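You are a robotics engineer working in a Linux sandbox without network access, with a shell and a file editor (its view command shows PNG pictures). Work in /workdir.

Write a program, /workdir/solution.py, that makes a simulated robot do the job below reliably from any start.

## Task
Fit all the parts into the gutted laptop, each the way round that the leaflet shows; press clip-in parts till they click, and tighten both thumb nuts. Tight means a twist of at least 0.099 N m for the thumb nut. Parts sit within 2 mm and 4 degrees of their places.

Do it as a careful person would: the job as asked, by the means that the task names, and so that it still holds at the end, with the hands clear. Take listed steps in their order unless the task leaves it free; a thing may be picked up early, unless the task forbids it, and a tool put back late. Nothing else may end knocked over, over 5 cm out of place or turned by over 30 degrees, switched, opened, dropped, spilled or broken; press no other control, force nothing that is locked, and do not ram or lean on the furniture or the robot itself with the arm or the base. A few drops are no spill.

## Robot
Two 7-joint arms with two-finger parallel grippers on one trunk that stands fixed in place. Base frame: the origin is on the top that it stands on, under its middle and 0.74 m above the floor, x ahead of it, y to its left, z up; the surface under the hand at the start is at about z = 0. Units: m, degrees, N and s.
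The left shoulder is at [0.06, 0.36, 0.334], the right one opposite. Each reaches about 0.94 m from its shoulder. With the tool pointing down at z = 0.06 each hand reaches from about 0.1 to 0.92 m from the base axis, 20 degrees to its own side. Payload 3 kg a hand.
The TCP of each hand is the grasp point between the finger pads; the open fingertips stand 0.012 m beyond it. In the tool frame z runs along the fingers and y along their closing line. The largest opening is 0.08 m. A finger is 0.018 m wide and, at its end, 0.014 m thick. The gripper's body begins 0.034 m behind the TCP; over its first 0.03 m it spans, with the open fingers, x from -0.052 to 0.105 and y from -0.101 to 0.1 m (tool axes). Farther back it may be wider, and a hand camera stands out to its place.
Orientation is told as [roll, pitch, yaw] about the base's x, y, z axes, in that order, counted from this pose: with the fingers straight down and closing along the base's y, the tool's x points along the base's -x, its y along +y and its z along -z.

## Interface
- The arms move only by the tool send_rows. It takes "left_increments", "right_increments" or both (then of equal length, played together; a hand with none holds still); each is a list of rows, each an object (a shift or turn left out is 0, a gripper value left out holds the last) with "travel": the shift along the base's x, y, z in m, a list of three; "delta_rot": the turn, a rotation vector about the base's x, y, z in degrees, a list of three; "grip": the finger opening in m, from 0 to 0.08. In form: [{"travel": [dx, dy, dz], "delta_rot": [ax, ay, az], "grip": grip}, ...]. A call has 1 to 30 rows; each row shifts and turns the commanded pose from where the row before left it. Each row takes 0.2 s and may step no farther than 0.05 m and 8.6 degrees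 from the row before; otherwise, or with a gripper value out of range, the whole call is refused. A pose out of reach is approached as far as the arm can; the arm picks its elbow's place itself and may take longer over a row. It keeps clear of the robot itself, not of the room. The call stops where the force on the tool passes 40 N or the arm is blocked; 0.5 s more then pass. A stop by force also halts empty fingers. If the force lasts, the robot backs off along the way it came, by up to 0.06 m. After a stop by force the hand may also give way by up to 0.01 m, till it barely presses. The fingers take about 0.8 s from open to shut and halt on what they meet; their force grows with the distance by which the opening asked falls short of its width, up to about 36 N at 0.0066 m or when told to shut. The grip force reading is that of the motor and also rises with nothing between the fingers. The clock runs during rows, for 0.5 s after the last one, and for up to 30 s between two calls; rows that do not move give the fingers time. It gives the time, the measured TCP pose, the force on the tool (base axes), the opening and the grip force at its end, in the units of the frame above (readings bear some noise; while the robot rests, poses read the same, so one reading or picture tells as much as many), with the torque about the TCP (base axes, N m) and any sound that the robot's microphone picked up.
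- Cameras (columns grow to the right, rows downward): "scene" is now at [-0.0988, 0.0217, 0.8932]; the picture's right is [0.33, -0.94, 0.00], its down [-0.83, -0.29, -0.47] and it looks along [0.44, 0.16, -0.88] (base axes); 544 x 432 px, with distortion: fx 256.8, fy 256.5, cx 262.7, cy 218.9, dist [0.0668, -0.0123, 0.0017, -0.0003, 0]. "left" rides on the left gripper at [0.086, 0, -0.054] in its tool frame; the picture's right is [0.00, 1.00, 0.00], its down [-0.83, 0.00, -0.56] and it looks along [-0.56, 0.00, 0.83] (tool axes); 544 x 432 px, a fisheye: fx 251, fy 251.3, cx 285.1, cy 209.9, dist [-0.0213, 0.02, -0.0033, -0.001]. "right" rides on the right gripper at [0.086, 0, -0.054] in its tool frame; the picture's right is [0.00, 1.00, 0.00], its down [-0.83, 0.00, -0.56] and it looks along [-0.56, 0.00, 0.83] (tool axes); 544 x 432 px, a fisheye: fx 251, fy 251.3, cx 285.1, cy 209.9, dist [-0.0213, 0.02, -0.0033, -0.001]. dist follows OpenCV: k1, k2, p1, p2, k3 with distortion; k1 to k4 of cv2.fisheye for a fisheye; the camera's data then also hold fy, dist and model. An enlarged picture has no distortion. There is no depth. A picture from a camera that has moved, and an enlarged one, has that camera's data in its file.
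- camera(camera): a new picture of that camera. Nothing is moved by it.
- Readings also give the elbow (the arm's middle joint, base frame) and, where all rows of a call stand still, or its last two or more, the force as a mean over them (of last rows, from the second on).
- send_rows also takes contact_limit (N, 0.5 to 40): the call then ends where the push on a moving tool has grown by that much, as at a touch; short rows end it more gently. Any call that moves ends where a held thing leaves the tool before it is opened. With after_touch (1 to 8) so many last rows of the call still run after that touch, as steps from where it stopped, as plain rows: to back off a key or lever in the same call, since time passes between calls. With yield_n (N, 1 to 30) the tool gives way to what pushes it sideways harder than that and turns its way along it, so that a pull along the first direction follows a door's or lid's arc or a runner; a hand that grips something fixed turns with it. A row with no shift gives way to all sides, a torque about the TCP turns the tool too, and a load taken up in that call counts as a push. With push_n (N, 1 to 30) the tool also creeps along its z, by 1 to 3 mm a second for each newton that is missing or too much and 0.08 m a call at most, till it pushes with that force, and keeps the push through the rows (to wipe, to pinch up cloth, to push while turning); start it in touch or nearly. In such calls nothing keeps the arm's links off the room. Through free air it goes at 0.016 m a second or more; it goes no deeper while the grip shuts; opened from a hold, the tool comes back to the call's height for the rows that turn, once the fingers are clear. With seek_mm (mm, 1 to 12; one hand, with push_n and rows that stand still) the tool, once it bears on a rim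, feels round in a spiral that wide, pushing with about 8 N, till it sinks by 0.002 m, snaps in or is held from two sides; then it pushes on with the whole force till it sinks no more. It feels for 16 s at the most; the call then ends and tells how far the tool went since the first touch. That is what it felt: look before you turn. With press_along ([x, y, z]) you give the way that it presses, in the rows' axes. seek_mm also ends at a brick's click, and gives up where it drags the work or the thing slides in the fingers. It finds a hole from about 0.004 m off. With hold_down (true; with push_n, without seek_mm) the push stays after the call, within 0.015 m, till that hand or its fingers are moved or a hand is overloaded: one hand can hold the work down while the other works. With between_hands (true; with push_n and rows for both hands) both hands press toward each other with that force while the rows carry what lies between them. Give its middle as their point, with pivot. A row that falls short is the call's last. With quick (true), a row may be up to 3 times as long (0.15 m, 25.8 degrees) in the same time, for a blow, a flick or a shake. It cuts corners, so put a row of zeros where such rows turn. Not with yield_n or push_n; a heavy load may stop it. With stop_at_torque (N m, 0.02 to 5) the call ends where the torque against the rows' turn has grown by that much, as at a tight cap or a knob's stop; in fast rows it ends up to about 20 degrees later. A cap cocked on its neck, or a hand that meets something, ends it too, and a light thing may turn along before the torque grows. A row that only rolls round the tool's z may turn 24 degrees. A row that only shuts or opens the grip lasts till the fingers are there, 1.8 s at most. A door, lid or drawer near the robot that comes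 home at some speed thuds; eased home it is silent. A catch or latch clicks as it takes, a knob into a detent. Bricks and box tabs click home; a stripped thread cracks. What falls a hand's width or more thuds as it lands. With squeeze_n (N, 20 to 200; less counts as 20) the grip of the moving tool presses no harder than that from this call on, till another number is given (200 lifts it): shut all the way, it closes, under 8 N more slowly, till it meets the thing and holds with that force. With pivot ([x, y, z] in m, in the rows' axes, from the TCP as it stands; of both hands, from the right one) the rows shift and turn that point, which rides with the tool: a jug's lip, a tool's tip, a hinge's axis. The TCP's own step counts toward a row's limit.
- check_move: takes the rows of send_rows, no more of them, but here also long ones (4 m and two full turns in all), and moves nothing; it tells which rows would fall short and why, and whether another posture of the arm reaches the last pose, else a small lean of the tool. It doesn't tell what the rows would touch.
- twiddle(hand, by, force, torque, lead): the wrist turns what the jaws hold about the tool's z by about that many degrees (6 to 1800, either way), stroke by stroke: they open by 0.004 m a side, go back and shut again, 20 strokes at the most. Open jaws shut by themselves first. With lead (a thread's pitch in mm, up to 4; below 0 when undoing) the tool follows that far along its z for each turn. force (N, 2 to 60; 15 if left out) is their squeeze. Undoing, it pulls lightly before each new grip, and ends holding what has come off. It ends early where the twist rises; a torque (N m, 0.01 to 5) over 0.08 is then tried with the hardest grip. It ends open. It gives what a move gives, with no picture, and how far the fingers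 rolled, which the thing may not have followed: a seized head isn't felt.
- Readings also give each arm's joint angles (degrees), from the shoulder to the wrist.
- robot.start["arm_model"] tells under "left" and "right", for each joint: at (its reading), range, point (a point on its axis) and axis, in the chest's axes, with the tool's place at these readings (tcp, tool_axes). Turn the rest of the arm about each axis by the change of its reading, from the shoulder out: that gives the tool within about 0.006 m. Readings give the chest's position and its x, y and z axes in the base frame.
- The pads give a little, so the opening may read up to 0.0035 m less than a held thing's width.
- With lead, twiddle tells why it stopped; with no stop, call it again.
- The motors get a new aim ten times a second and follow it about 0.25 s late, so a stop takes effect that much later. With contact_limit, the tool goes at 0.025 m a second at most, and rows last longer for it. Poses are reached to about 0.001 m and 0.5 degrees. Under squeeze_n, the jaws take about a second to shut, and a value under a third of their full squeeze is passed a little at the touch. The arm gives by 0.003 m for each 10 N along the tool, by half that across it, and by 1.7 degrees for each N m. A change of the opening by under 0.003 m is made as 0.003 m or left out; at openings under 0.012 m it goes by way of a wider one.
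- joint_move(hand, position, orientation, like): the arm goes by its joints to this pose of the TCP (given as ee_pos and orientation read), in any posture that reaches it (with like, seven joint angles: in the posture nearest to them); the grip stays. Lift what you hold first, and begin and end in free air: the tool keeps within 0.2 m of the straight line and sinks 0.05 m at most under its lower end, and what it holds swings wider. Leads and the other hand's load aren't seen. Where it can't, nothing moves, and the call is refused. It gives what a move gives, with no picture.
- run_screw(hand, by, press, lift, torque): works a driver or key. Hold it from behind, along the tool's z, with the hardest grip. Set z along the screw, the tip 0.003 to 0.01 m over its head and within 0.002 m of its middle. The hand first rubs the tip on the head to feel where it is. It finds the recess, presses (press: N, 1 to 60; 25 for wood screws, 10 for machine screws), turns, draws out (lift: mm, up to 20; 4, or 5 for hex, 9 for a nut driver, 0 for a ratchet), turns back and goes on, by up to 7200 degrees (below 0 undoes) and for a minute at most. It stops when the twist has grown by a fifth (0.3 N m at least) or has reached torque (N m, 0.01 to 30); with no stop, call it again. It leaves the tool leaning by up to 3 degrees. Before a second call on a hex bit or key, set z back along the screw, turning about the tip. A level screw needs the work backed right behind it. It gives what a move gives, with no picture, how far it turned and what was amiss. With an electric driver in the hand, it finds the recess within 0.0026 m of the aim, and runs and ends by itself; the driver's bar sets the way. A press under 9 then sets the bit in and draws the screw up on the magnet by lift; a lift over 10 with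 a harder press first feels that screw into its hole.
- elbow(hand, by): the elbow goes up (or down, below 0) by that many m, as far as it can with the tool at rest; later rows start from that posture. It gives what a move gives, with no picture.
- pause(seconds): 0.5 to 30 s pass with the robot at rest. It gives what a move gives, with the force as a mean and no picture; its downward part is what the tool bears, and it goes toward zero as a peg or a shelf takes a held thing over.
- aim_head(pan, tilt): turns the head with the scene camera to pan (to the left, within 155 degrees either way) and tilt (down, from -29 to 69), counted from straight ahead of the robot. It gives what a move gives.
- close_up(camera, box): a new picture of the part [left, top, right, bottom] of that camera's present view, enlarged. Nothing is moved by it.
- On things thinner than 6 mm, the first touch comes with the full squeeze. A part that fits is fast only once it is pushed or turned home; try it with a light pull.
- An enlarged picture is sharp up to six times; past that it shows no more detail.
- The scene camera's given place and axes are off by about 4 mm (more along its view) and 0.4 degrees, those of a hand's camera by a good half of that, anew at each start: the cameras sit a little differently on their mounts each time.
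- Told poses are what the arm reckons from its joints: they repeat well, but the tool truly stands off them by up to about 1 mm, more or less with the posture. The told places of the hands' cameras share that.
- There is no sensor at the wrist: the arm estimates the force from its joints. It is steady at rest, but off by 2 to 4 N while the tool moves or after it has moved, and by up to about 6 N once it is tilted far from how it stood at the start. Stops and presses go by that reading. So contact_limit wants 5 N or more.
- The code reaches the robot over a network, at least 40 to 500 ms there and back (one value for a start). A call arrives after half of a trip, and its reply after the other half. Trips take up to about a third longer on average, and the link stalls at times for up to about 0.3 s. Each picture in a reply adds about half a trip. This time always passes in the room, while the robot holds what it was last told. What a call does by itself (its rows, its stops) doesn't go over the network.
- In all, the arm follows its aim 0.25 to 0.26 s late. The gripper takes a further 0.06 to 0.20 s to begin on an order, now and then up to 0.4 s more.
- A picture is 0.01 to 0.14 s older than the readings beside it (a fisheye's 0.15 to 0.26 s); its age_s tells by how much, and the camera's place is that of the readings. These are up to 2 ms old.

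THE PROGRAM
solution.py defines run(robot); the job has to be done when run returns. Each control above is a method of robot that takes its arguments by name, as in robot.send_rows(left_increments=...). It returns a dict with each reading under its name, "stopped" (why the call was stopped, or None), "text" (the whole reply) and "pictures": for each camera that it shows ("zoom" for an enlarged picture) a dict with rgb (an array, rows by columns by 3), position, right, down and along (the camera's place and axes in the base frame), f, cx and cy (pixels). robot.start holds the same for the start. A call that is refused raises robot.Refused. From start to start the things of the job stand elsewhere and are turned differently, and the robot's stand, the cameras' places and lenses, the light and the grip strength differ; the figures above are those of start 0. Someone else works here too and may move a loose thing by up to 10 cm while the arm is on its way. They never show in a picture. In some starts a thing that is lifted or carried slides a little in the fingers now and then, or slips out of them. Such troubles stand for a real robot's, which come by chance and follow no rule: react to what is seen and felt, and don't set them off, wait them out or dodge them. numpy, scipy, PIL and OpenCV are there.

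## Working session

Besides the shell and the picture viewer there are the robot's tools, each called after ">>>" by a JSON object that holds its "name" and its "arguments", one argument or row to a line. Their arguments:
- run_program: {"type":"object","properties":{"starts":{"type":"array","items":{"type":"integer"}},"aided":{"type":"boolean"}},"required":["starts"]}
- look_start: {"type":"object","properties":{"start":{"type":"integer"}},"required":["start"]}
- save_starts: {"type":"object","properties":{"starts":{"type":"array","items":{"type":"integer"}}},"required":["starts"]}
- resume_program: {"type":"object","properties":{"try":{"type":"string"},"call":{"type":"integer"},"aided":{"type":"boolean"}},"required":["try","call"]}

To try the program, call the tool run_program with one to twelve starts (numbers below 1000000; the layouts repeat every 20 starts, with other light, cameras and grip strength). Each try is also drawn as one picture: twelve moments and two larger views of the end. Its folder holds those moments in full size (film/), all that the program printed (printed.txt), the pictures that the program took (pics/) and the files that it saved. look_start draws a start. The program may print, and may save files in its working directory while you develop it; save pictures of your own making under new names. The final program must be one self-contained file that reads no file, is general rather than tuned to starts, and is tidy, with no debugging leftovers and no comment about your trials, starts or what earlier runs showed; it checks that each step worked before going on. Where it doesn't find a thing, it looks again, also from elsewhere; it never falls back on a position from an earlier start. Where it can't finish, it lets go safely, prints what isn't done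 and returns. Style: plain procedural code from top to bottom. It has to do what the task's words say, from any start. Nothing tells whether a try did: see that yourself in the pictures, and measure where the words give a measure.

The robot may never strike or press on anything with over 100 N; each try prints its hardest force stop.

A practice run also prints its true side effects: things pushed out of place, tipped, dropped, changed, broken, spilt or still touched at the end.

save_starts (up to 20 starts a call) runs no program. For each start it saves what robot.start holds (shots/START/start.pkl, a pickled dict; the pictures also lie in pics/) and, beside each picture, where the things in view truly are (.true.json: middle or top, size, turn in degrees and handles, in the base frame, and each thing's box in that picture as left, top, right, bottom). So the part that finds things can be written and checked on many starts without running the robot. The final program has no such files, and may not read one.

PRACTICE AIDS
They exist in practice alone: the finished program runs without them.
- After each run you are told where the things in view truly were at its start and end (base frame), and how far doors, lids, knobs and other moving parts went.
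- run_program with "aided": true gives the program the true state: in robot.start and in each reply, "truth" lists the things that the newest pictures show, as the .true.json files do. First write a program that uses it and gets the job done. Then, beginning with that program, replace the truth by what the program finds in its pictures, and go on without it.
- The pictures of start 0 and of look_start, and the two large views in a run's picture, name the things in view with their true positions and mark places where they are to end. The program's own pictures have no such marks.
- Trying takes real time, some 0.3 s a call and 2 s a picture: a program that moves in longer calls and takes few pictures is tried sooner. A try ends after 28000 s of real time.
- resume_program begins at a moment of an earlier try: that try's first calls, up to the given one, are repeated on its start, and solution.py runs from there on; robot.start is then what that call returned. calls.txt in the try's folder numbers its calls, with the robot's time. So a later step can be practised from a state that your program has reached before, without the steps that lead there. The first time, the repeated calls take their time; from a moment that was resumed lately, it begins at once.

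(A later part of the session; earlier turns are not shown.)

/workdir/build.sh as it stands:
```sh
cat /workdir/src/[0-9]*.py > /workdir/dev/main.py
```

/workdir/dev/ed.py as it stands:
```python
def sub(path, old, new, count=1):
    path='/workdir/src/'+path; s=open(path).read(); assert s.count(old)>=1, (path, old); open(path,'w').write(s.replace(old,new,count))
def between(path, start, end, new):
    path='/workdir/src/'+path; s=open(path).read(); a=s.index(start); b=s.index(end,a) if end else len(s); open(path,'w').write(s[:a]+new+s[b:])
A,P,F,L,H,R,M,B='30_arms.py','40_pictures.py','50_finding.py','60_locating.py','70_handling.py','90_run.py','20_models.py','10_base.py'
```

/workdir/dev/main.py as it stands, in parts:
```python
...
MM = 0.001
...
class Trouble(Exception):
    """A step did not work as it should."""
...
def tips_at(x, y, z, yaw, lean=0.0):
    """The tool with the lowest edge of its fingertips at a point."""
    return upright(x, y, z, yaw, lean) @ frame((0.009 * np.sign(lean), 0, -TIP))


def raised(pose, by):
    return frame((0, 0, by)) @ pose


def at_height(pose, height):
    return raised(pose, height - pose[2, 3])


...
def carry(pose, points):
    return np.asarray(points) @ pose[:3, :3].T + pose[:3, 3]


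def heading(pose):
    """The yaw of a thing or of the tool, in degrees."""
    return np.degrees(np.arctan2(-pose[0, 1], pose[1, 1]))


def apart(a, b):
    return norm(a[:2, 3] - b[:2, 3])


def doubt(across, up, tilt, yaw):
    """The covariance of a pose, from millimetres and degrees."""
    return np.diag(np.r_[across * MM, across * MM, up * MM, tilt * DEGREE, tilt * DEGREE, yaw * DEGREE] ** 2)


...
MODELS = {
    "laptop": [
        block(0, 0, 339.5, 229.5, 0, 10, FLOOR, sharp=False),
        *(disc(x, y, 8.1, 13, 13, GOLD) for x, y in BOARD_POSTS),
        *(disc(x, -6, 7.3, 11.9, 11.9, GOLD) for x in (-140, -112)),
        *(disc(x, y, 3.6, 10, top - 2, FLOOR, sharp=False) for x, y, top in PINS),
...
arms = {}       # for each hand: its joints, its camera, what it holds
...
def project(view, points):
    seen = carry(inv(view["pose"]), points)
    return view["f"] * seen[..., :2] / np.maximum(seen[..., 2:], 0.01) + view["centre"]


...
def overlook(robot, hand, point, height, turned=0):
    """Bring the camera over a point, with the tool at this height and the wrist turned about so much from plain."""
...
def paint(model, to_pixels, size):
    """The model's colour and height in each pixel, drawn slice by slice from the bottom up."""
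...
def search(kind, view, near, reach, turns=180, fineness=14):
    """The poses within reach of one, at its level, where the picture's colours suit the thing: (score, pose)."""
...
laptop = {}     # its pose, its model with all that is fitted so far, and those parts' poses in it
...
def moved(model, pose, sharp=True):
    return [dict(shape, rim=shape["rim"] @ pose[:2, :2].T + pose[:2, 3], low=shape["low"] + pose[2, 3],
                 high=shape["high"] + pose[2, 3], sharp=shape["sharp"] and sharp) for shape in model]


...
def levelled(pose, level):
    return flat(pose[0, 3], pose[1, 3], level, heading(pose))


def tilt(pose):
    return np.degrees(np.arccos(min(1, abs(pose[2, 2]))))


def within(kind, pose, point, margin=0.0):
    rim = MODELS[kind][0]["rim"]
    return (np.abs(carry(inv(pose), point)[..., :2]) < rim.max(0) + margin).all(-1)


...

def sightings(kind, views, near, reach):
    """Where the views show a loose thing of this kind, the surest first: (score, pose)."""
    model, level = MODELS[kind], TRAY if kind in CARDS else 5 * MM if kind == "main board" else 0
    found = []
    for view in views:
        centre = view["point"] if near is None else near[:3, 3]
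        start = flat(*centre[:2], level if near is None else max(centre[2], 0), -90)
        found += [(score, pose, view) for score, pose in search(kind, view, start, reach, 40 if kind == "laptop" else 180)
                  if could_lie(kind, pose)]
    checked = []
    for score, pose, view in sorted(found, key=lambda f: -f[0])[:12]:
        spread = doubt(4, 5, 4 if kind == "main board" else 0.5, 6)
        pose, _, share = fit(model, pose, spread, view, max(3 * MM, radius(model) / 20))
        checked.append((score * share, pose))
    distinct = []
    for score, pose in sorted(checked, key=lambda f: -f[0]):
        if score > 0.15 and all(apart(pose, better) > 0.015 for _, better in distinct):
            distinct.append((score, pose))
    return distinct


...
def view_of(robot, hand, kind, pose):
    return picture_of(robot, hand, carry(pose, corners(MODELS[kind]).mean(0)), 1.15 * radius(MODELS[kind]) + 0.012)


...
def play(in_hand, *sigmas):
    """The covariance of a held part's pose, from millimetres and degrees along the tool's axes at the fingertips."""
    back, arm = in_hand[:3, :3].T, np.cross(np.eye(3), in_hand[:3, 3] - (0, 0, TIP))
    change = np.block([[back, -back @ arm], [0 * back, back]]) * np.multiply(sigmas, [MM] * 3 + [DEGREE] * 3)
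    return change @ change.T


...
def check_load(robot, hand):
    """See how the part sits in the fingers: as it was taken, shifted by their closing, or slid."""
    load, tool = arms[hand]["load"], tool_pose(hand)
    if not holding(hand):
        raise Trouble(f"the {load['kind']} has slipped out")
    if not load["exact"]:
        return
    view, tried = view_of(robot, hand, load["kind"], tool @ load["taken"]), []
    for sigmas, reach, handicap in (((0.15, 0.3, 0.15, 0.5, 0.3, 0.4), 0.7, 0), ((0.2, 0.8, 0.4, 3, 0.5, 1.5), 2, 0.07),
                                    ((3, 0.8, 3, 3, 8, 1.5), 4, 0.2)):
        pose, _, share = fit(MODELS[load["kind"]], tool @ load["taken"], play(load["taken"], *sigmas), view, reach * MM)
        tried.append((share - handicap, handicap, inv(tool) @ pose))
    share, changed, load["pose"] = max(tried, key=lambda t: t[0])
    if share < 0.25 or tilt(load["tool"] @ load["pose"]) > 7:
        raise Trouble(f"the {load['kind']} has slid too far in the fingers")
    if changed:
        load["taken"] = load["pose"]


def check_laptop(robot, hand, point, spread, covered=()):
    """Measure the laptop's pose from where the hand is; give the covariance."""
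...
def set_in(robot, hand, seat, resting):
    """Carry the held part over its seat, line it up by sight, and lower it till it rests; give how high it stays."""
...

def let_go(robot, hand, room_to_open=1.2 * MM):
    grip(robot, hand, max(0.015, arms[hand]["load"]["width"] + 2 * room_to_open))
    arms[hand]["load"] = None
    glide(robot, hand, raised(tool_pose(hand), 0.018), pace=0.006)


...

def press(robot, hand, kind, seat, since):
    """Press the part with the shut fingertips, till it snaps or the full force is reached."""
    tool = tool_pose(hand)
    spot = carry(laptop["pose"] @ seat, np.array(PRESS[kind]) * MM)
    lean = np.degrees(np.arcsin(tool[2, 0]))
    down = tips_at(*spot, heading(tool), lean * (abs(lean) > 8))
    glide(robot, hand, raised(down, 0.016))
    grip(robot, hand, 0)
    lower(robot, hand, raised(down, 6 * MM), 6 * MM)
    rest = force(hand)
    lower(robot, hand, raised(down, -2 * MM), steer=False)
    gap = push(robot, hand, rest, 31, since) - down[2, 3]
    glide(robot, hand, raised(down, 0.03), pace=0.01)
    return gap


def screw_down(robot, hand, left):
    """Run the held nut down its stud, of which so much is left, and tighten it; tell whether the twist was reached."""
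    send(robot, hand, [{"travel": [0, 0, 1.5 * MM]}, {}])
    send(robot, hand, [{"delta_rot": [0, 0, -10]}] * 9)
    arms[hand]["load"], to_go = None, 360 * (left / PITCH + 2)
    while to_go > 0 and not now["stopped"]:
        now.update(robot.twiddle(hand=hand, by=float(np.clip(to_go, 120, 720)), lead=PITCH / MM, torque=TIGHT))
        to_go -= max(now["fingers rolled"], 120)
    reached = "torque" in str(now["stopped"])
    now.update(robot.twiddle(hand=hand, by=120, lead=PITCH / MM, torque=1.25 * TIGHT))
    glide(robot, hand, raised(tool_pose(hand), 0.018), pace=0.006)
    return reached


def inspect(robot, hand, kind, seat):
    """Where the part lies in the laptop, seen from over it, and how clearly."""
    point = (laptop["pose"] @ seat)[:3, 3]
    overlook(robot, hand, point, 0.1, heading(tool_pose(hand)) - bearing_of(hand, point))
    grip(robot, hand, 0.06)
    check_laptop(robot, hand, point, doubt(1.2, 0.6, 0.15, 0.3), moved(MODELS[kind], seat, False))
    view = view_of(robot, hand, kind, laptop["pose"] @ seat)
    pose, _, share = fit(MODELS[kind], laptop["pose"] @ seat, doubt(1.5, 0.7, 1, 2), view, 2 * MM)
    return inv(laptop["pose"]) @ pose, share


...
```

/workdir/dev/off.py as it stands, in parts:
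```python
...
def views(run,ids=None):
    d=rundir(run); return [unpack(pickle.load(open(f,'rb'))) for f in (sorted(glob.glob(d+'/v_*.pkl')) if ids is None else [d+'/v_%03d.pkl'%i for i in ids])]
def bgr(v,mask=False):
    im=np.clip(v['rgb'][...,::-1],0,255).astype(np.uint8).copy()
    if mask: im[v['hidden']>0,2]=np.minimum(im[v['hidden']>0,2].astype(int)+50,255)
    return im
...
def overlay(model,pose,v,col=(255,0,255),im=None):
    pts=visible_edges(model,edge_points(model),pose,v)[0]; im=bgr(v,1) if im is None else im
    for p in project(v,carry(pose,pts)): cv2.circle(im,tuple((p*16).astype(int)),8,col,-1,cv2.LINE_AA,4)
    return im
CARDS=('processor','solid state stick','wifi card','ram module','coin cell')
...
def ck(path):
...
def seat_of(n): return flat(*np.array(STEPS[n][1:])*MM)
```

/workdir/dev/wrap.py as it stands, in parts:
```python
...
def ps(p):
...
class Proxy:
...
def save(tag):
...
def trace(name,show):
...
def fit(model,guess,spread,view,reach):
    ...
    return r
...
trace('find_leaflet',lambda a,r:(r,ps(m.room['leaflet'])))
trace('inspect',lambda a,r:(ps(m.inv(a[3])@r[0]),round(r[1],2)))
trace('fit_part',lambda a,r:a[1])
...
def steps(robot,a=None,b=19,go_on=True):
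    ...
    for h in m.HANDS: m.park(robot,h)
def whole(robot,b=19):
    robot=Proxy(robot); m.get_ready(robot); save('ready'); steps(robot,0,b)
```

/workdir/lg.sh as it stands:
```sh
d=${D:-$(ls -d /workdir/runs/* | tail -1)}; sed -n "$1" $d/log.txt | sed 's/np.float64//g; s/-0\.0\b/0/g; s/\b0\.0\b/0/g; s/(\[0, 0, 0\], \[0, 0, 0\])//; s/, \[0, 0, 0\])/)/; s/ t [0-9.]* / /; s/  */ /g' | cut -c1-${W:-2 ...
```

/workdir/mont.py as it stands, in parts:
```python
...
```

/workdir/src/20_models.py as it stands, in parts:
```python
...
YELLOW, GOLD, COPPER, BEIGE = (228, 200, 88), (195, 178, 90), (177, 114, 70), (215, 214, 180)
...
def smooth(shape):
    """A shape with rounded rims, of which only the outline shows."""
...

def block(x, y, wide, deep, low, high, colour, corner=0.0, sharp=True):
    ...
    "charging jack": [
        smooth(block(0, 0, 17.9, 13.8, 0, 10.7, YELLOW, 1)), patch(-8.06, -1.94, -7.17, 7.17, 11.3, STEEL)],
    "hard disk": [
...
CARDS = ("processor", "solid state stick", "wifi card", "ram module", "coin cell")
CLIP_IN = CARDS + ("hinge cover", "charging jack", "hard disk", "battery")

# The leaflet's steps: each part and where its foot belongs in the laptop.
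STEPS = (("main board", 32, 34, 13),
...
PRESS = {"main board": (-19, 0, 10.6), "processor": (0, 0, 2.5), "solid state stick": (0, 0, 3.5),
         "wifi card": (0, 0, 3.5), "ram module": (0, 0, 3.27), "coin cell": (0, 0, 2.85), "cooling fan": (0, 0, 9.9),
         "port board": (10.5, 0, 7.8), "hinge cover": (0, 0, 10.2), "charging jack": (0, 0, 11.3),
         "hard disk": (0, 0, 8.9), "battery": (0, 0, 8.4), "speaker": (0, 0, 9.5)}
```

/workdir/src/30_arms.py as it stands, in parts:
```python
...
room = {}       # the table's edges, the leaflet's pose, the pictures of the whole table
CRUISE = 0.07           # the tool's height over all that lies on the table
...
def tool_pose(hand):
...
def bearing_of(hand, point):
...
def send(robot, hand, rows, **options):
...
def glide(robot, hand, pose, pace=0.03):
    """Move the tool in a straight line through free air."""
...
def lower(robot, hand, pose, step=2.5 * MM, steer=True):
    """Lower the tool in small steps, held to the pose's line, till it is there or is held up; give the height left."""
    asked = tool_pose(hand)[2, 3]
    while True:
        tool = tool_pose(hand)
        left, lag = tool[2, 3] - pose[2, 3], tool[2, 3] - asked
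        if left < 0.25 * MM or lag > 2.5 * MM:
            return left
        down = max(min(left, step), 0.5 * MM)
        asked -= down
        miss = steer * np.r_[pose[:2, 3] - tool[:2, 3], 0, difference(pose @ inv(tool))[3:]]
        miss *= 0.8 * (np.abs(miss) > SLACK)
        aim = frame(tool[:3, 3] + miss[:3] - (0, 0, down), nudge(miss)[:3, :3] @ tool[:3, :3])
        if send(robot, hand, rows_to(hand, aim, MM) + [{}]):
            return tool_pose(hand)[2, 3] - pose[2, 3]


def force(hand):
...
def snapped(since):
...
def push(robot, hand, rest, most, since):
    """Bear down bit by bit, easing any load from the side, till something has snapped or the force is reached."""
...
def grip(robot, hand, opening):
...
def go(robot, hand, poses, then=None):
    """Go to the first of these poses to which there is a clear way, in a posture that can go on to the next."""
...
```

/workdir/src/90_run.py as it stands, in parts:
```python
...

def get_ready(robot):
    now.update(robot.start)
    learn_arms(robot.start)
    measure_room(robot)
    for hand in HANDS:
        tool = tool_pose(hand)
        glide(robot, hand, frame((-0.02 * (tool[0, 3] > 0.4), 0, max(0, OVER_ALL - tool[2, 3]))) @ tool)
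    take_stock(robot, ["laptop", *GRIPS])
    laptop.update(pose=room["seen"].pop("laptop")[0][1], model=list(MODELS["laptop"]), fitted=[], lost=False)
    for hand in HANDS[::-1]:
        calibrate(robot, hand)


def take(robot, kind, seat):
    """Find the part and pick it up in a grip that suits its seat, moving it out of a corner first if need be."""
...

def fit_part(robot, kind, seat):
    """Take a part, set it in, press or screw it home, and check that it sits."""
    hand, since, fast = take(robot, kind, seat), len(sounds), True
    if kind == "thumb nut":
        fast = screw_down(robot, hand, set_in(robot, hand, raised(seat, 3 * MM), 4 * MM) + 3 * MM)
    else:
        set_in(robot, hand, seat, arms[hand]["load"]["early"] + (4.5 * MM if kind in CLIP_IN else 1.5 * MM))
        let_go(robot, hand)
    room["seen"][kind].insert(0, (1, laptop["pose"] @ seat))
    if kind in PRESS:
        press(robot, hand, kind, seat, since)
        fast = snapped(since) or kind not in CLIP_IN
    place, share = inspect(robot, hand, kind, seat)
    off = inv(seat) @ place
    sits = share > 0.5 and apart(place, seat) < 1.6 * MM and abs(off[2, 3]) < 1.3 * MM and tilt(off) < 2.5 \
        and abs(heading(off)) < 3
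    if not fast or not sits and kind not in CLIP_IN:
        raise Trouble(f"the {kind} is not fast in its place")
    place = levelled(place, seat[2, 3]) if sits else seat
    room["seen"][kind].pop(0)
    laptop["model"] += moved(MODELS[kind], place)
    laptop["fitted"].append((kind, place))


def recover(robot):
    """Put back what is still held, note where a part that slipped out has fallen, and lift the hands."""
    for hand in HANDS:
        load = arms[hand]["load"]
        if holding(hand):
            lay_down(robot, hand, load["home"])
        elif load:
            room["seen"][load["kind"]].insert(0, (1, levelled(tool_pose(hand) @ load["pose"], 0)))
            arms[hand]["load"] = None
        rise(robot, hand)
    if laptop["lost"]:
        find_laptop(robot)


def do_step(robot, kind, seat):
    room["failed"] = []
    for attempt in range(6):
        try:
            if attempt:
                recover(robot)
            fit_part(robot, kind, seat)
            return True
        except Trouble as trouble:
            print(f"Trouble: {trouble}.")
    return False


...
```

```bash
cd /workdir; cat > sm.sh <<'EOF'
# summary of a run: traces, sounds, stops
sh /workdir/lg.sh '/ <\|heard\|STOP\|REFUSED\|STEP\|FAILED/p' | grep -v "${X:-<zzz}" | sed 's/ [0-9.]*s / /; s/send [lr] .*heard/heard/'
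EOF
W=150 sh sm.sh | head -70
```

```text
 884 0 STEP 12 hinge cover
 891 4 <locate ('hinge cover', '(503.18 59.06 -0.04 | -0.04 0.00 -14.74)')
 891 4 <best_plan ((0.2), 'left', 165, '(-0.00 6.50 18.40 | 180.00 0.00 -90.00)', True)
 910 13 <pick (-0.14 -0.33 -0.78 | -0.02 0.00 0.04)
 930 27 <set_in 2.5
 943 35 heard: snap
 945 37 <press 0.3
 950 39 <inspect ('(-0.58 0.04 0.37 | -0.64 0.05 0.08)', (0.63))
 950 39 <fit_part hinge cover
 950 39 STEP 13 hinge cover
 959 44 <locate ('hinge cover', '(127.01 151.67 0.08 | 0.00 -0.01 -150.15)')
 959 44 <best_plan ((1.5), 'right', 30, '(-0.00 6.50 18.40 | 180.00 0.00 -90.00)', True)
 978 52 <pick (0.07 0.37 -0.83 | -0.17 0.15 0.15)
 997 64 <set_in 2.7
1012 74 heard: snap
1014 76 <press 0.1
1019 78 <inspect ('(-0.12 0.06 -0.47 | -0.41 -0.28 0.18)', (0.65))
1019 78 <fit_part hinge cover
1019 78 STEP 14 charging jack
1026 81 <locate ('charging jack', '(450.02 104.44 0.08 | -0.02 -0.00 7.97)')
1026 81 <best_plan ((0.3), 'right', 8, '(-2.00 -0.00 17.20 | 180.00 0.00 -0.00)', True)
1050 91 <pick (-0.07 -0.26 0.12 | 0.02 -0.15 0.02)
1071 104 <set_in 2.1
1093 120 <press 5.9
1098 122 <inspect ('(-1.04 -0.03 -0.26 | -0.03 0.60 -0.63)', (0.38))
1098 122 <fit_part TROUBLE the charging jack is not fast in its place
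1098 122 <recover 
1105 125 <locate ('charging jack', '(404.08 191.48 14.39 | 0.19 1.01 -176.82)')
1105 125 <best_plan ((0.4), 'right', -177, '(-2.00 -0.00 17.20 | 180.00 0.00 -0.00)', True)
1123 133 <pick TROUBLE the fingers met something on their way to the charging jack
1123 133 <fit_part TROUBLE the fingers met something on their way to the charging jack
1125 134 <recover 
1244 280 joint_move REFUSED it found no way there; nothing moved
1244 280 joint_move REFUSED it found no way there; nothing moved
1245 281 joint_move REFUSED it found no way there; nothing moved
1245 281 joint_move REFUSED it found no way there; nothing moved
1245 282 <locate TROUBLE no hand can look there
1245 282 <fit_part TROUBLE no hand can look there
1245 282 <recover 
1356 423 <locate TROUBLE the charging jack is nowhere to be seen
1356 423 <fit_part TROUBLE the charging jack is nowhere to be seen
1356 423 <recover 
1447 546 <locate ('charging jack', '(426.00 152.01 0.07 | -0.02 -0.00 93.03)')
1447 546 <best_plan ((13.5), 'left', 93, '(-3.41 0.00 19.10 | 180.00 -15.00 180.00)', True)
1447 548 <best_plan ((4.8), 'left', 93, '(-14.36 0.00 16.10 | 180.00 15.00 -0.00)', False)
1449 550 <best_plan ((0.1), 'left', 0, '(-2.00 0.00 17.20 | 180.00 0.00 180.00)', True)
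1449 550 <clear_place (383.00 630.00 0.10 | 0.00 0.00 0.00)
1454 552 <pick TROUBLE the charging jack is not where it was
1454 552 <fit_part TROUBLE the charging jack is not where it was
1454 552 <recover 
1573 695 <locate TROUBLE the charging jack is nowhere to be seen
1573 695 <fit_part TROUBLE the charging jack is nowhere to be seen
1573 695 FAILED 14 charging jack
1573 695 <recover 
1573 695 STEP 15 hard disk
1575 697 <locate ('hard disk', '(643.64 36.70 0.16 | 0.01 0.05 142.75)')
1575 697 <best_plan ((1.0), 'right', 143, '(0.00 -0.00 15.70 | 180.00 0.00 -0.00)', True)
1601 707 <pick (-0.38 0.06 0.30 | 0.18 -0.08 -0.04)
1626 722 <set_in 0.3
1644 733 heard: snap
1646 734 <press -1.6
1651 736 <inspect ('(-0.25 -0.33 -0.80 | 0.28 0.03 0.10)', (0.63))
1651 736 <fit_part hard disk
1651 736 STEP 16 battery
1659 740 <locate ('battery', '(582.79 145.42 0.39 | -0.03 0.01 14.59)')
1659 740 <best_plan ((1.4), 'right', 15, '(0.00 -0.00 15.70 | 180.00 0.00 -0.00)', True)
1684 750 <pick (0.01 -0.41 -0.67 | -0.06 -0.07 0.18)
1708 765 <set_in 1.1
1723 775 heard: snap
1725 776 <press -0.3
```

```bash
cd /workdir; W=150 sh sm.sh | tail -n +71; W=200 sh lg.sh '/^10[4-9][0-9] /p' | sed -n '8,75p' | grep -v "picture" | cut -c1-175
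```

```text
1731 779 <inspect ('(-0.50 -0.25 -0.11 | 0.46 -0.34 -0.12)', (0.78))
1731 779 <fit_part battery
1731 779 STEP 17 speaker
1734 781 <locate ('speaker', '(458.86 -12.21 0.16 | -0.01 0.00 -16.93)')
1734 781 <best_plan ((3.9), 'left', -17, '(0.00 -0.00 15.70 | 180.00 0.00 -0.00)', True)
1759 791 <pick (0.01 0.20 -0.41 | -0.13 -0.21 -0.18)
1760 792 joint_move REFUSED it found no way there; nothing moved
1781 812 <set_in 0.2
1799 825 <press -1.1
1804 827 <inspect ('(-0.24 -0.58 -0.22 | 0.07 0.34 0.21)', (0.71))
1804 827 <fit_part speaker
1804 827 STEP 18 speaker
1808 830 <locate ('speaker', '(427.23 -114.62 0.09 | -0.00 -0.01 -104.41)')
1808 830 <best_plan ((0.6), 'right', -104, '(0.00 -0.00 15.70 | 180.00 0.00 -0.00)', True)
1826 837 <pick (0.08 0.11 -0.01 | -0.15 -0.11 -0.13)
1850 852 <set_in 0.2
1874 877 <press -1.2
1879 879 <inspect ('(0.44 -0.32 0.00 | 0.04 0.25 0.04)', (0.68))
1879 879 <fit_part speaker
1047 89 send r (449.3 103.9 17.7) [0.1, 0.1, -171.6] F [0.4, -0.8, -0.1] gap 0.0128 gf 35.8 
1048 90 send r ([0, 0, 12.0]) (449.1 103.8 29.6) [0.1, 0.1, -171.6] F [0, -0.6, -1.6] gap 0.0128 gf 36.0 
1049 90 send r ([-0.1, 0.1, 40.4]) (449.2 103.6 69.6) [0.1, 0.1, -171.6] F [1.5, -1.0, -1.1] gap 0.0128 gf 35.8 
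1050 91 fit check_load v 27 (451.06 104.11 52.28 | -0.08 0.05 8.38) d (-0.04 0.06 -0.03 | -0.08 0.06 -0.02) ±(0.12 0.13 0.09 | 0.40 0.26 0.37) share 0.75
1050 91 fit check_load v 27 (451.00 104.10 52.24 | -0.29 0.12 8.46) d (-0.09 0.06 -0.07 | -0.30 0.14 0.06) ±(0.18 0.21 0.13 | 1.09 0.36 1.38) share 0.75
1050 91 fit check_load v 27 (449.42 103.95 51.17 | -0.31 1.11 8.51) d (-1.68 0.14 -1.15 | -0.32 1.13 0.12) ±(0.43 0.23 0.30 | 1.11 0.60 1.34) share 0.82
1050 91 <pick 9.3s (-0.07 -0.26 0.12 | 0.02 -0.15 0.02)
1050 91 CHECKPOINT picked14 call 1050
1051 92 join r 1.0 (422.1 159.3 69.5) [0.1, 0, 94.7] F [-0.1, -2.2, -0.8] gap 0.0128 gf 35.9 
1052 92 fit check_load v 28 (422.41 157.41 52.05 | -0.24 -0.02 -85.43) d (-0.02 -0.02 -0.15 | -0.24 -0.10 -0.12) ±(0.12 0.12 0.09 | 0.41 0.26 0.37) share 0.93
1052 92 fit check_load v 28 (422.38 157.54 51.95 | -0.68 -0.07 -85.60) d (-0.15 -0.05 -0.26 | -0.68 -0.15 -0.29) ±(0.18 0.21 0.13 | 1.11 0.37 1.34) share 0.93
1052 92 fit check_load v 28 (422.25 159.03 50.92 | -0.35 1.81 -85.20) d (-1.64 -0.05 -1.29 | -0.36 1.73 0.10) ±(0.35 0.25 0.26 | 1.15 0.60 1.31) share 0.90
1053 93 fit check_laptop v 29 (339.19 308.88 0.55 | -0.05 0.10 -85.44) d (0.22 0.19 0.52 | -0.02 -0.03 0.04) ±(0.20 0.25 0.21 | 0.10 0.11 0.11) share 0.72
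1054 94 send r ([1.1, -0.4, -11.8], [0.1, -0.2, 0]) (423.6 158.7 58.1) [0.2, 0, 94.8] F [-1.1, -0.1, 0.7] gap 0.0128 gf 36.2 
1055 94 send r ([-0.4, 0.2, -4.0]) (423.6 158.4 54.5) [0.1, -0.1, 94.8] F [0.4, 0.3, 0.2] gap 0.0128 gf 35.9 
1056 95 send r ([-0.4, 0.4, -4.0]) (423.0 159.4 50.3) [0.1, -0.1, 94.8] F [2.4, -0.3, -0.3] gap 0.0128 gf 36.4 
1057 95 send r ([0.1, -0.4, -0.6]) (423.0 158.1 49.4) [0.1, -0.1, 94.8] F [1.4, -0.6, 0] gap 0.0128 gf 36.3 
1058 96 fit check_load v 30 (423.30 156.33 32.31 | 0.20 0.22 -85.13) d (-0.10 -0.03 0.20 | 0.20 0.03 0.07) ±(0.12 0.16 0.09 | 0.40 0.26 0.37) share 0.75
1058 96 fit check_load v 30 (423.13 156.20 32.40 | 0.51 0.25 -85.29) d (0.01 -0.21 0.29 | 0.50 0.06 -0.08) ±(0.18 0.25 0.13 | 1.11 0.35 1.37) share 0.75
1058 96 fit check_load v 30 (423.12 158.57 30.81 | 0.47 0.94 -85.50) d (-2.35 -0.02 -1.30 | 0.46 0.76 -0.29) ±(0.36 0.22 0.25 | 1.14 0.60 1.29) share 0.93
1059 96 fit check_laptop v 31 (339.17 308.94 0.78 | -0.02 0.08 -85.44) d (-0.07 -0.01 0.23 | 0.03 -0.02 0.00) ±(0.17 0.22 0.19 | 0.10 0.10 0.10) share 0.72
1060 97 send r ([0.2, 0.7, -4.0], [0, 0, -0.2]) (422.7 159.1 45.4) [-0.2, 0, 94.4] F [-0.1, 0.2, -1.8] gap 0.0128 gf 36.4 
1061 98 send r ([0.5, 0, -4.0], [0, 0.4, 0]) (423.1 159.0 42.1) [0.3, -0.1, 94.4] F [0, -0.1, -2.2] gap 0.0128 gf 36.0 
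1062 98 send r ([0.1, 0, -3.5]) (423.2 159.1 38.4) [0.3, -0.1, 94.4] F [-1.4, -1.1, -0.5] gap 0.0128 gf 35.8 
1063 99 fit check_load v 32 (423.32 157.19 20.99 | -0.38 0.30 -85.71) d (0.02 -0.14 -0.11 | -0.19 0.11 -0.11) ±(0.12 0.13 0.09 | 0.40 0.26 0.37) share 0.70
1063 99 fit check_load v 32 (423.26 157.29 20.92 | -0.63 0.44 -85.75) d (-0.08 -0.19 -0.18 | -0.43 0.26 -0.14) ±(0.19 0.21 0.13 | 1.10 0.36 1.38) share 0.70
1063 99 fit check_load v 32 (423.20 159.38 19.51 | -0.62 1.79 -85.58) d (-2.17 -0.09 -1.60 | -0.43 1.60 0.03) ±(0.35 0.22 0.25 | 1.13 0.59 1.28) share 0.97
1064 99 fit check_laptop v 33 (339.18 308.77 0.65 | -0.02 0.12 -85.43) d (0.17 -0.00 -0.13 | -0.00 0.04 0.01) ±(0.17 0.23 0.19 | 0.09 0.09 0.10) share 0.70
1065 100 send r ([0, -1.5, -1.5], [-1.3, -0.6, 0]) (423.8 157.5 36.2) [-0.1, 1.0, 94.5] F [-0.1, -0.1, -1.0] gap 0.0128 gf 36.1 
1066 101 send r ([-0.4, -0.2, -1.0], [-0.4, 0, 0]) (423.4 157.3 35.3) [-0.1, 1.4, 94.5] F [0.2, 0.4, -1.7] gap 0.0128 gf 36.1 
1067 101 send r ([0, 0, -1.5]) (423.1 157.5 33.8) [-0.1, 1.4, 94.5] F [-0.2, 0, -1.5] gap 0.0128 gf 35.7 
1068 102 send r ([0, 0, -1.5]) (423.3 157.4 32.5) [-0.1, 1.4, 94.5] F [0.5, 0.3, -2.0] gap 0.0128 gf 35.6 
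1069 102 send r ([0, 0, -1.5]) (423.4 157.6 31.4) [-0.1, 1.5, 94.5] F [-0.5, -0.6, -1.1] gap 0.0128 gf 35.7 
1070 103 send r ([0, 0, -1.5]) (423.4 157.8 31.3) [0, 1.5, 94.5] F [-1.2, -1.9, 3.1] gap 0.0128 gf 35.7 
1071 104 send r ([0, 0, -1.5]) (423.5 157.9 31.3) [-0.1, 1.6, 94.5] F [-0.4, -3.1, 7.0] gap 0.0128 gf 36.1 
1071 104 <set_in 13.4s 2.1
1072 105 send r (423.5 157.9 31.3) [-0.1, 1.4, 94.5] F [-0.7, 0, -2.7] gap 0.016 gf 0.1 
1073 105 send r ([0, 0, 18.0]) (423.1 157.0 45.1) [-0.1, 1.4, 94.5] F [-0.2, -0.4, -2.2] gap 0.016 gf 0.1 
1074 106 send r ([0.4, 0.9, 4.2]) (423.4 158.4 49.6) [-0.1, 1.4, 94.5] F [0.1, -0.3, -1.2] gap 0.016 gf 0 
1075 106 send r ([0.1, -1.4, 0.7], [1.4, 0.2, 0]) (423.4 156.9 50.6) [-0.1, 0.4, 94.5] F [-0.3, -0.9, -1.4] gap 0.016 gf 0 
1076 106 send r (423.4 156.9 50.5) [-0.1, 0.5, 94.0] F [-0.9, -1.2, -1.8] gap 0 gf 28.0 
1077 106 send r ([0, 0, -6.0], [0.4, 0, 0.4]) (423.4 156.8 44.3) [-0.2, 0, 94.5] F [-0.7, -1.6, -0.4] gap 0 gf 28.2 
1078 107 send r ([0, 0.1, -4.0]) (423.3 156.9 40.5) [-0.2, 0, 94.5] F [0.6, -1.8, 0.4] gap 0 gf 28.6 
1079 108 send r ([0, 0, -2.5]) (423.3 157.0 40.4) [-0.2, 0, 94.5] F [-1.4, -4.4, 7.2] gap 0 gf 27.7 
1080 109 send r ([0, 0, -2.5]) (423.4 157.1 40.4) [-0.2, 0, 94.5] F [-2.7, -6.3, 11.5] gap 0 gf 28.2 
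1081 110 send r ([-0.2, -0.3, -1.6]) (423.5 157.2 40.4) [-0.2, 0, 94.4] F [-3.4, -7.2, 13.7] gap 0 gf 28.1 
1082 111 send r ([-0.3, -0.4, -1.6]) (423.5 157.3 40.4) [-0.2, -0.1, 94.5] F [-4.0, -6.4, 17.2] gap 0 gf 27.4 
1083 112 send r ([-0.3, -0.3, -1.6]) (423.5 157.3 40.3) [-0.3, -0.1, 94.4] F [-3.2, -7.7, 20.9] gap 0 gf 28.1 
1084 113 send r ([-0.3, -0.4, -1.6]) (423.5 157.4 40.3) [-0.4, -0.2, 94.5] F [-3.3, -6.3, 22.1] gap 0 gf 27.7 
1085 113 send r ([-0.3, -0.3, -1.6]) (423.4 157.3 40.2) [-0.4, -0.2, 94.4] F [-4.7, -8.0, 26.5] gap 0 gf 27.8 
1086 114 send r ([-0.4, -0.4, -1.5]) (423.4 157.3 40.2) [-0.5, -0.4, 94.4] F [-3.2, -5.5, 27.5] gap 0 gf 27.9 
1087 115 send r ([-0.3, -0.3, -1.2]) (423.4 157.4 40.2) [-0.5, -0.4, 94.4] F [-3.7, -6.2, 29.6] gap 0 gf 28.3 
1088 116 send r ([-0.3, -0.3, -0.5]) (423.4 157.4 40.2) [-0.6, -0.5, 94.5] F [-3.8, -4.8, 30.9] gap 0 gf 28.1 
1089 117 send r ([-0.3, -0.2, -0.5]) (423.4 157.4 40.2) [-0.7, -0.5, 94.5] F [-1.6, -4.1, 30.3] gap 0 gf 27.7 
1090 118 send r ([-0.2, -0.2, -0.5]) (423.5 157.5 40.2) [-0.7, -0.5, 94.5] F [-2.3, -4.9, 32.4] gap 0 gf 28.4 
1091 119 send r ([0, 0, 12.6]) (422.2 156.1 40.5) [-0.5, -0.4, 94.5] F [1.4, 2.0, 6.5] gap 0 gf 28.3 
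1092 119 send r ([1.3, 0.9, 23.8], [-0.4, 0.5, 0]) (422.2 154.5 60.4) [0.3, 0.3, 94.5] F [-0.4, 0.7, -1.8] gap 0 gf 27.5 
1093 120 send r ([1.3, 2.5, 3.9], [0.3, -0.3, 0]) (423.1 156.7 63.9) [0.2, -0.2, 94.5] F [0.4, -1.2, -2.5] gap 0 gf 27.8 
1093 120 <press 14.0s 5.9
1094 120 send r ([0, 0, 6.1]) (423.0 156.8 70.0) [0.2, -0.2, 94.5] F [-1.6, -2.5, -0.3] gap 0 gf 27.8 
1095 120 join r 3.0 (418.8 216.0 100.5) [-0.1, 0.1, 94.5] F [1.4, 0.7, -2.1] gap 0 gf 28.0 
```

```bash
cd /workdir/dev; cat > jk.py <<'EOF'
from off import *
ck('042_start0/ck_picked14'); ld=arms['right']['load']; ims=[]
for v in views('042_start0',[25,26,27,30,35]):
    pose=v['tool']@ld['taken'] if 26<v['n']<33 else ld['home']@ld['taken'] if v['n']<27 else laptop['pose']@seat_of(14)
    c=project(v,carry(pose,(0,0,.005))).astype(int); h=110 if v['n']!=25 else 70
    for im in (bgr(v),overlay(MODELS['charging jack'],pose,v)):
        ims.append(cv2.resize(cv2.getRectSubPix(im,(2*h,2*h),tuple(map(float,c))),(300,300),interpolation=cv2.INTER_CUBIC))
cv2.imwrite('/workdir/pics/case.png',np.vstack([np.hstack(ims[0::2]),np.hstack(ims[1::2])]))
EOF
python jk.py
```

```text
(no output)
```

View /workdir/pics/case.png

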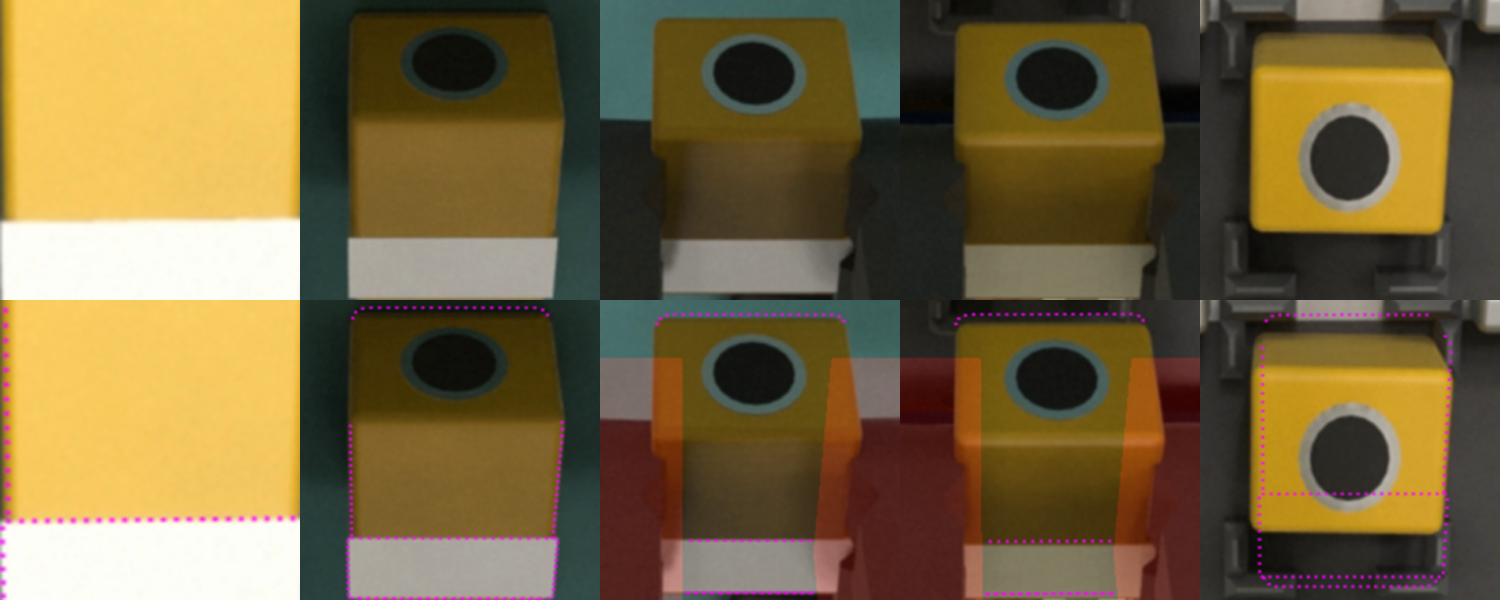

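```bash
cd /workdir; python - <<'EOF'
exec(open('/workdir/dev/ed.py').read())
sub(M,'smooth(block(0, 0, 17.9, 13.8, 0, 10.7, YELLOW, 1))','smooth(block(0, 0, 17.9, 13.8, 0.7, 10.7, YELLOW, 1))')
sub(M,'''CLIP_IN = CARDS + ("hinge cover", "charging jack", "hard disk", "battery")
''','''CLIP_IN = CARDS + ("hinge cover", "charging jack", "hard disk", "battery")
HEMMED_IN = ("hinge cover", "hard disk", "battery")     # these leave the fingers little room to open
''')
sub(A,'''        if left < 0.25 * MM or lag > 2.5 * MM:
            return left
''','''        if lag > 2.5 * MM:
            send(robot, hand, [{"travel": [0, 0, (lag - MM) / 2]}] * 2)
        if left < 0.25 * MM or lag > 2.5 * MM:
            return left
''')
sub(H,'''    send(robot, hand, [{"travel": [0, 0, 1.5 * MM]}, {}])
''','')
sub(H,'((3, 0.8, 3, 3, 8, 1.5), 4, 0.2)','((3, 0.8, 3, 3, 8, 1.5), 4, 0.3)')
sub(H,'def let_go(robot, hand, room_to_open=1.2 * MM):','def let_go(robot, hand, room_to_open):')
between(H,'def press(','def screw_down(','''def press(robot, hand, kind, place, tool, since):
    """Press the part with the shut fingertips, held as the tool was; give how far over its place it stays."""
    lean = np.degrees(np.arcsin(tool[2, 0]))
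    down = tips_at(*carry(laptop["pose"] @ place, np.array(PRESS[kind]) * MM), heading(tool), lean * (abs(lean) > 8))
    go(robot, hand, [at_height(down, CRUISE)])
    grip(robot, hand, 0)
    glide(robot, hand, raised(down, 0.016), pace=0.015)
    lower(robot, hand, raised(down, 6 * MM), 5 * MM)
    rest = force(hand)
    lower(robot, hand, raised(down, -2 * MM), steer=False)
    gap = push(robot, hand, rest, 32 if kind in CLIP_IN else 12, since) - down[2, 3]
    glide(robot, hand, raised(down, 0.03), pace=0.01)
    return gap


''')
between(H,'def inspect(',None,'''def inspect(robot, hand, kind, seat, over):
    """Where the part lies in the laptop, seen from above, if that is in its seat and about so far over it."""
    point, expected = (laptop["pose"] @ seat)[:3, 3], raised(seat, over)
    overlook(robot, hand, point, 0.1, heading(tool_pose(hand)) - bearing_of(hand, point))
    grip(robot, hand, 0.06)
    check_laptop(robot, hand, point, doubt(1.2, 0.6, 0.15, 0.3), moved(MODELS[kind], expected, False))
    view = view_of(robot, hand, kind, laptop["pose"] @ expected)
    pose, _, share = fit(MODELS[kind], laptop["pose"] @ expected, doubt(1.5, 0.7, 1.5, 2), view, 2 * MM)
    place = inv(laptop["pose"]) @ pose
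    if share < 0.45 or apart(place, seat) > 1.7 * MM or abs(heading(place)) > 3.5 or tilt(place) > 6:
        raise Trouble(f"the {kind} does not lie right in its place")
    return levelled(place, seat[2, 3])


''')
between(R,'def fit_part(','def recover(','''def fit_part(robot, kind, seat):
    """Take a part, set it in, see that it lies right, and press or screw it home."""
    hand, since = take(robot, kind, seat), len(sounds)
    if kind == "thumb nut":
        left = set_in(robot, hand, raised(seat, 3 * MM), 4 * MM) + 3 * MM
    else:
        left = set_in(robot, hand, seat, arms[hand]["load"]["early"] + (4.5 * MM if kind in CLIP_IN else 1.5 * MM))
    tool = tool_pose(hand)
    room["seen"][kind].insert(0, (1, laptop["pose"] @ seat))
    if kind != "thumb nut":
        let_go(robot, hand, 1.2 * MM if kind in HEMMED_IN else 3 * MM)
    elif not screw_down(robot, hand, left):
        raise Trouble("the thumb nut does not get tight")
    place = inspect(robot, hand, kind, seat, min(left, 2 * MM) * (kind in CLIP_IN))
    if kind in PRESS:
        gap = press(robot, hand, kind, place, tool, since)
        if kind in CLIP_IN and not snapped(since):
            gap = press(robot, hand, kind, seat, tool, since)
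        if not snapped(since) and (kind in CLIP_IN or gap > 1.5 * MM):
            raise Trouble(f"the {kind} does not go home")
    room["seen"][kind].pop(0)
    laptop["model"] += moved(MODELS[kind], place)
    laptop["fitted"].append((kind, place))


''')
sub(L,'''    checked = []
    for score, pose, view in sorted(found, key=lambda f: -f[0])[:12]:
''','''    checked = []
    for score, pose, view in sorted(found, key=lambda f: -f[0])[:12]:
        if laptop and within("laptop", laptop["pose"], pose[:3, 3]):
            score -= max([0] + [own for own, _ in search(kind, as_fitted(view), pose, 4 * MM, 5)])
''')
sub(L,'def sightings(','''def as_fitted(view):
    """The view as it should be of the laptop alone, with what is fitted in it."""
    if "drawn" not in view["maps"]:
        drawn = paint(laptop["model"], lambda p: project(view, carry(laptop["pose"], p)), view["hidden"].shape)[0]
        view["maps"]["drawn"] = dict(view, rgb=np.float32(drawn) / arms[view["hand"]]["gain"], maps={})
    return view["maps"]["drawn"]


def sightings(''')
s=open('/workdir/dev/wrap.py').read()
s=s.replace("trace('inspect',lambda a,r:(ps(m.inv(a[3])@r[0]),round(r[1],2)))","trace('inspect',lambda a,r:ps(m.inv(a[3])@r))")
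s=s.replace("def whole(robot,b=19):\n    robot=Proxy(robot); m.get_ready(robot); save('ready'); steps(robot,0,b)","def whole(robot,b=19):\n    robot=Proxy(robot); m.get_ready(robot); save('ready'); steps(robot,0,b)")
open('/workdir/dev/wrap.py','w').write(s)
sub(R,'for attempt in range(6):','for attempt in range(TRIES):')
sub(R,'def get_ready(','TRIES = 3\n\n\ndef get_ready(')
EOF
sh build.sh; cat > solution.py <<'EOF'
import sys; sys.path.insert(0,'/workdir/dev')
from wrap import *
def run(robot):
    whole(robot)
EOF
cd dev; python - <<'EOF'
from off import *
ck('042_start0/ck_picked14'); 
for v in views('042_start0',[36]):
    v['maps']={}; t=time.time(); print([(round(s,2),ps(p)) for s,p in sightings('charging jack',[v],laptop['pose']@seat_of(14),0.13)],time.time()-t)
ld=arms['right']['load']
for v in views('042_start0',[27,28,30,32]):
    for sig,reach in (((0.15, 0.3, 0.15, 0.5, 0.3, 0.4), 0.7),((3, 0.8, 3, 3, 8, 1.5), 4)):
        g=v['tool']@ld['taken']; p,_,s=fit(MODELS['charging jack'],g,play(ld['taken'],*sig),v,reach*MM); print(ps(inv(g)@p),round(s,2),end=' ')
    print()
EOF
```

```text
[(np.float64(0.23), '(521.13 113.06 0.60 | -0.08 -0.07 -169.32)'), (np.float64(0.21), '(547.73 154.23 10.90 | -0.04 0.02 106.65)'), (np.float64(0.17), '(414.35 152.01 7.22 | 0.01 0.02 8.17)')] 0.4595947265625
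(0.08 -0.02 0.03 | -0.09 0.28 -0.04) 0.92 (1.00 0.13 0.68 | -0.31 0.22 0.20) 0.96 
(0.15 -0.14 -0.11 | -0.16 0.35 -0.09) 0.73 (1.11 0.03 0.57 | -0.45 0.74 0.16) 0.9 
(-0.05 -0.08 0.23 | 0.13 0.11 0.01) 0.94 (0.52 -0.04 0.65 | 0.48 -0.28 -0.32) 0.95 
(0.18 -0.04 -0.04 | -0.15 0.43 -0.08) 0.98 (0.66 -0.13 0.32 | -0.42 0.57 -0.02) 0.98 
```

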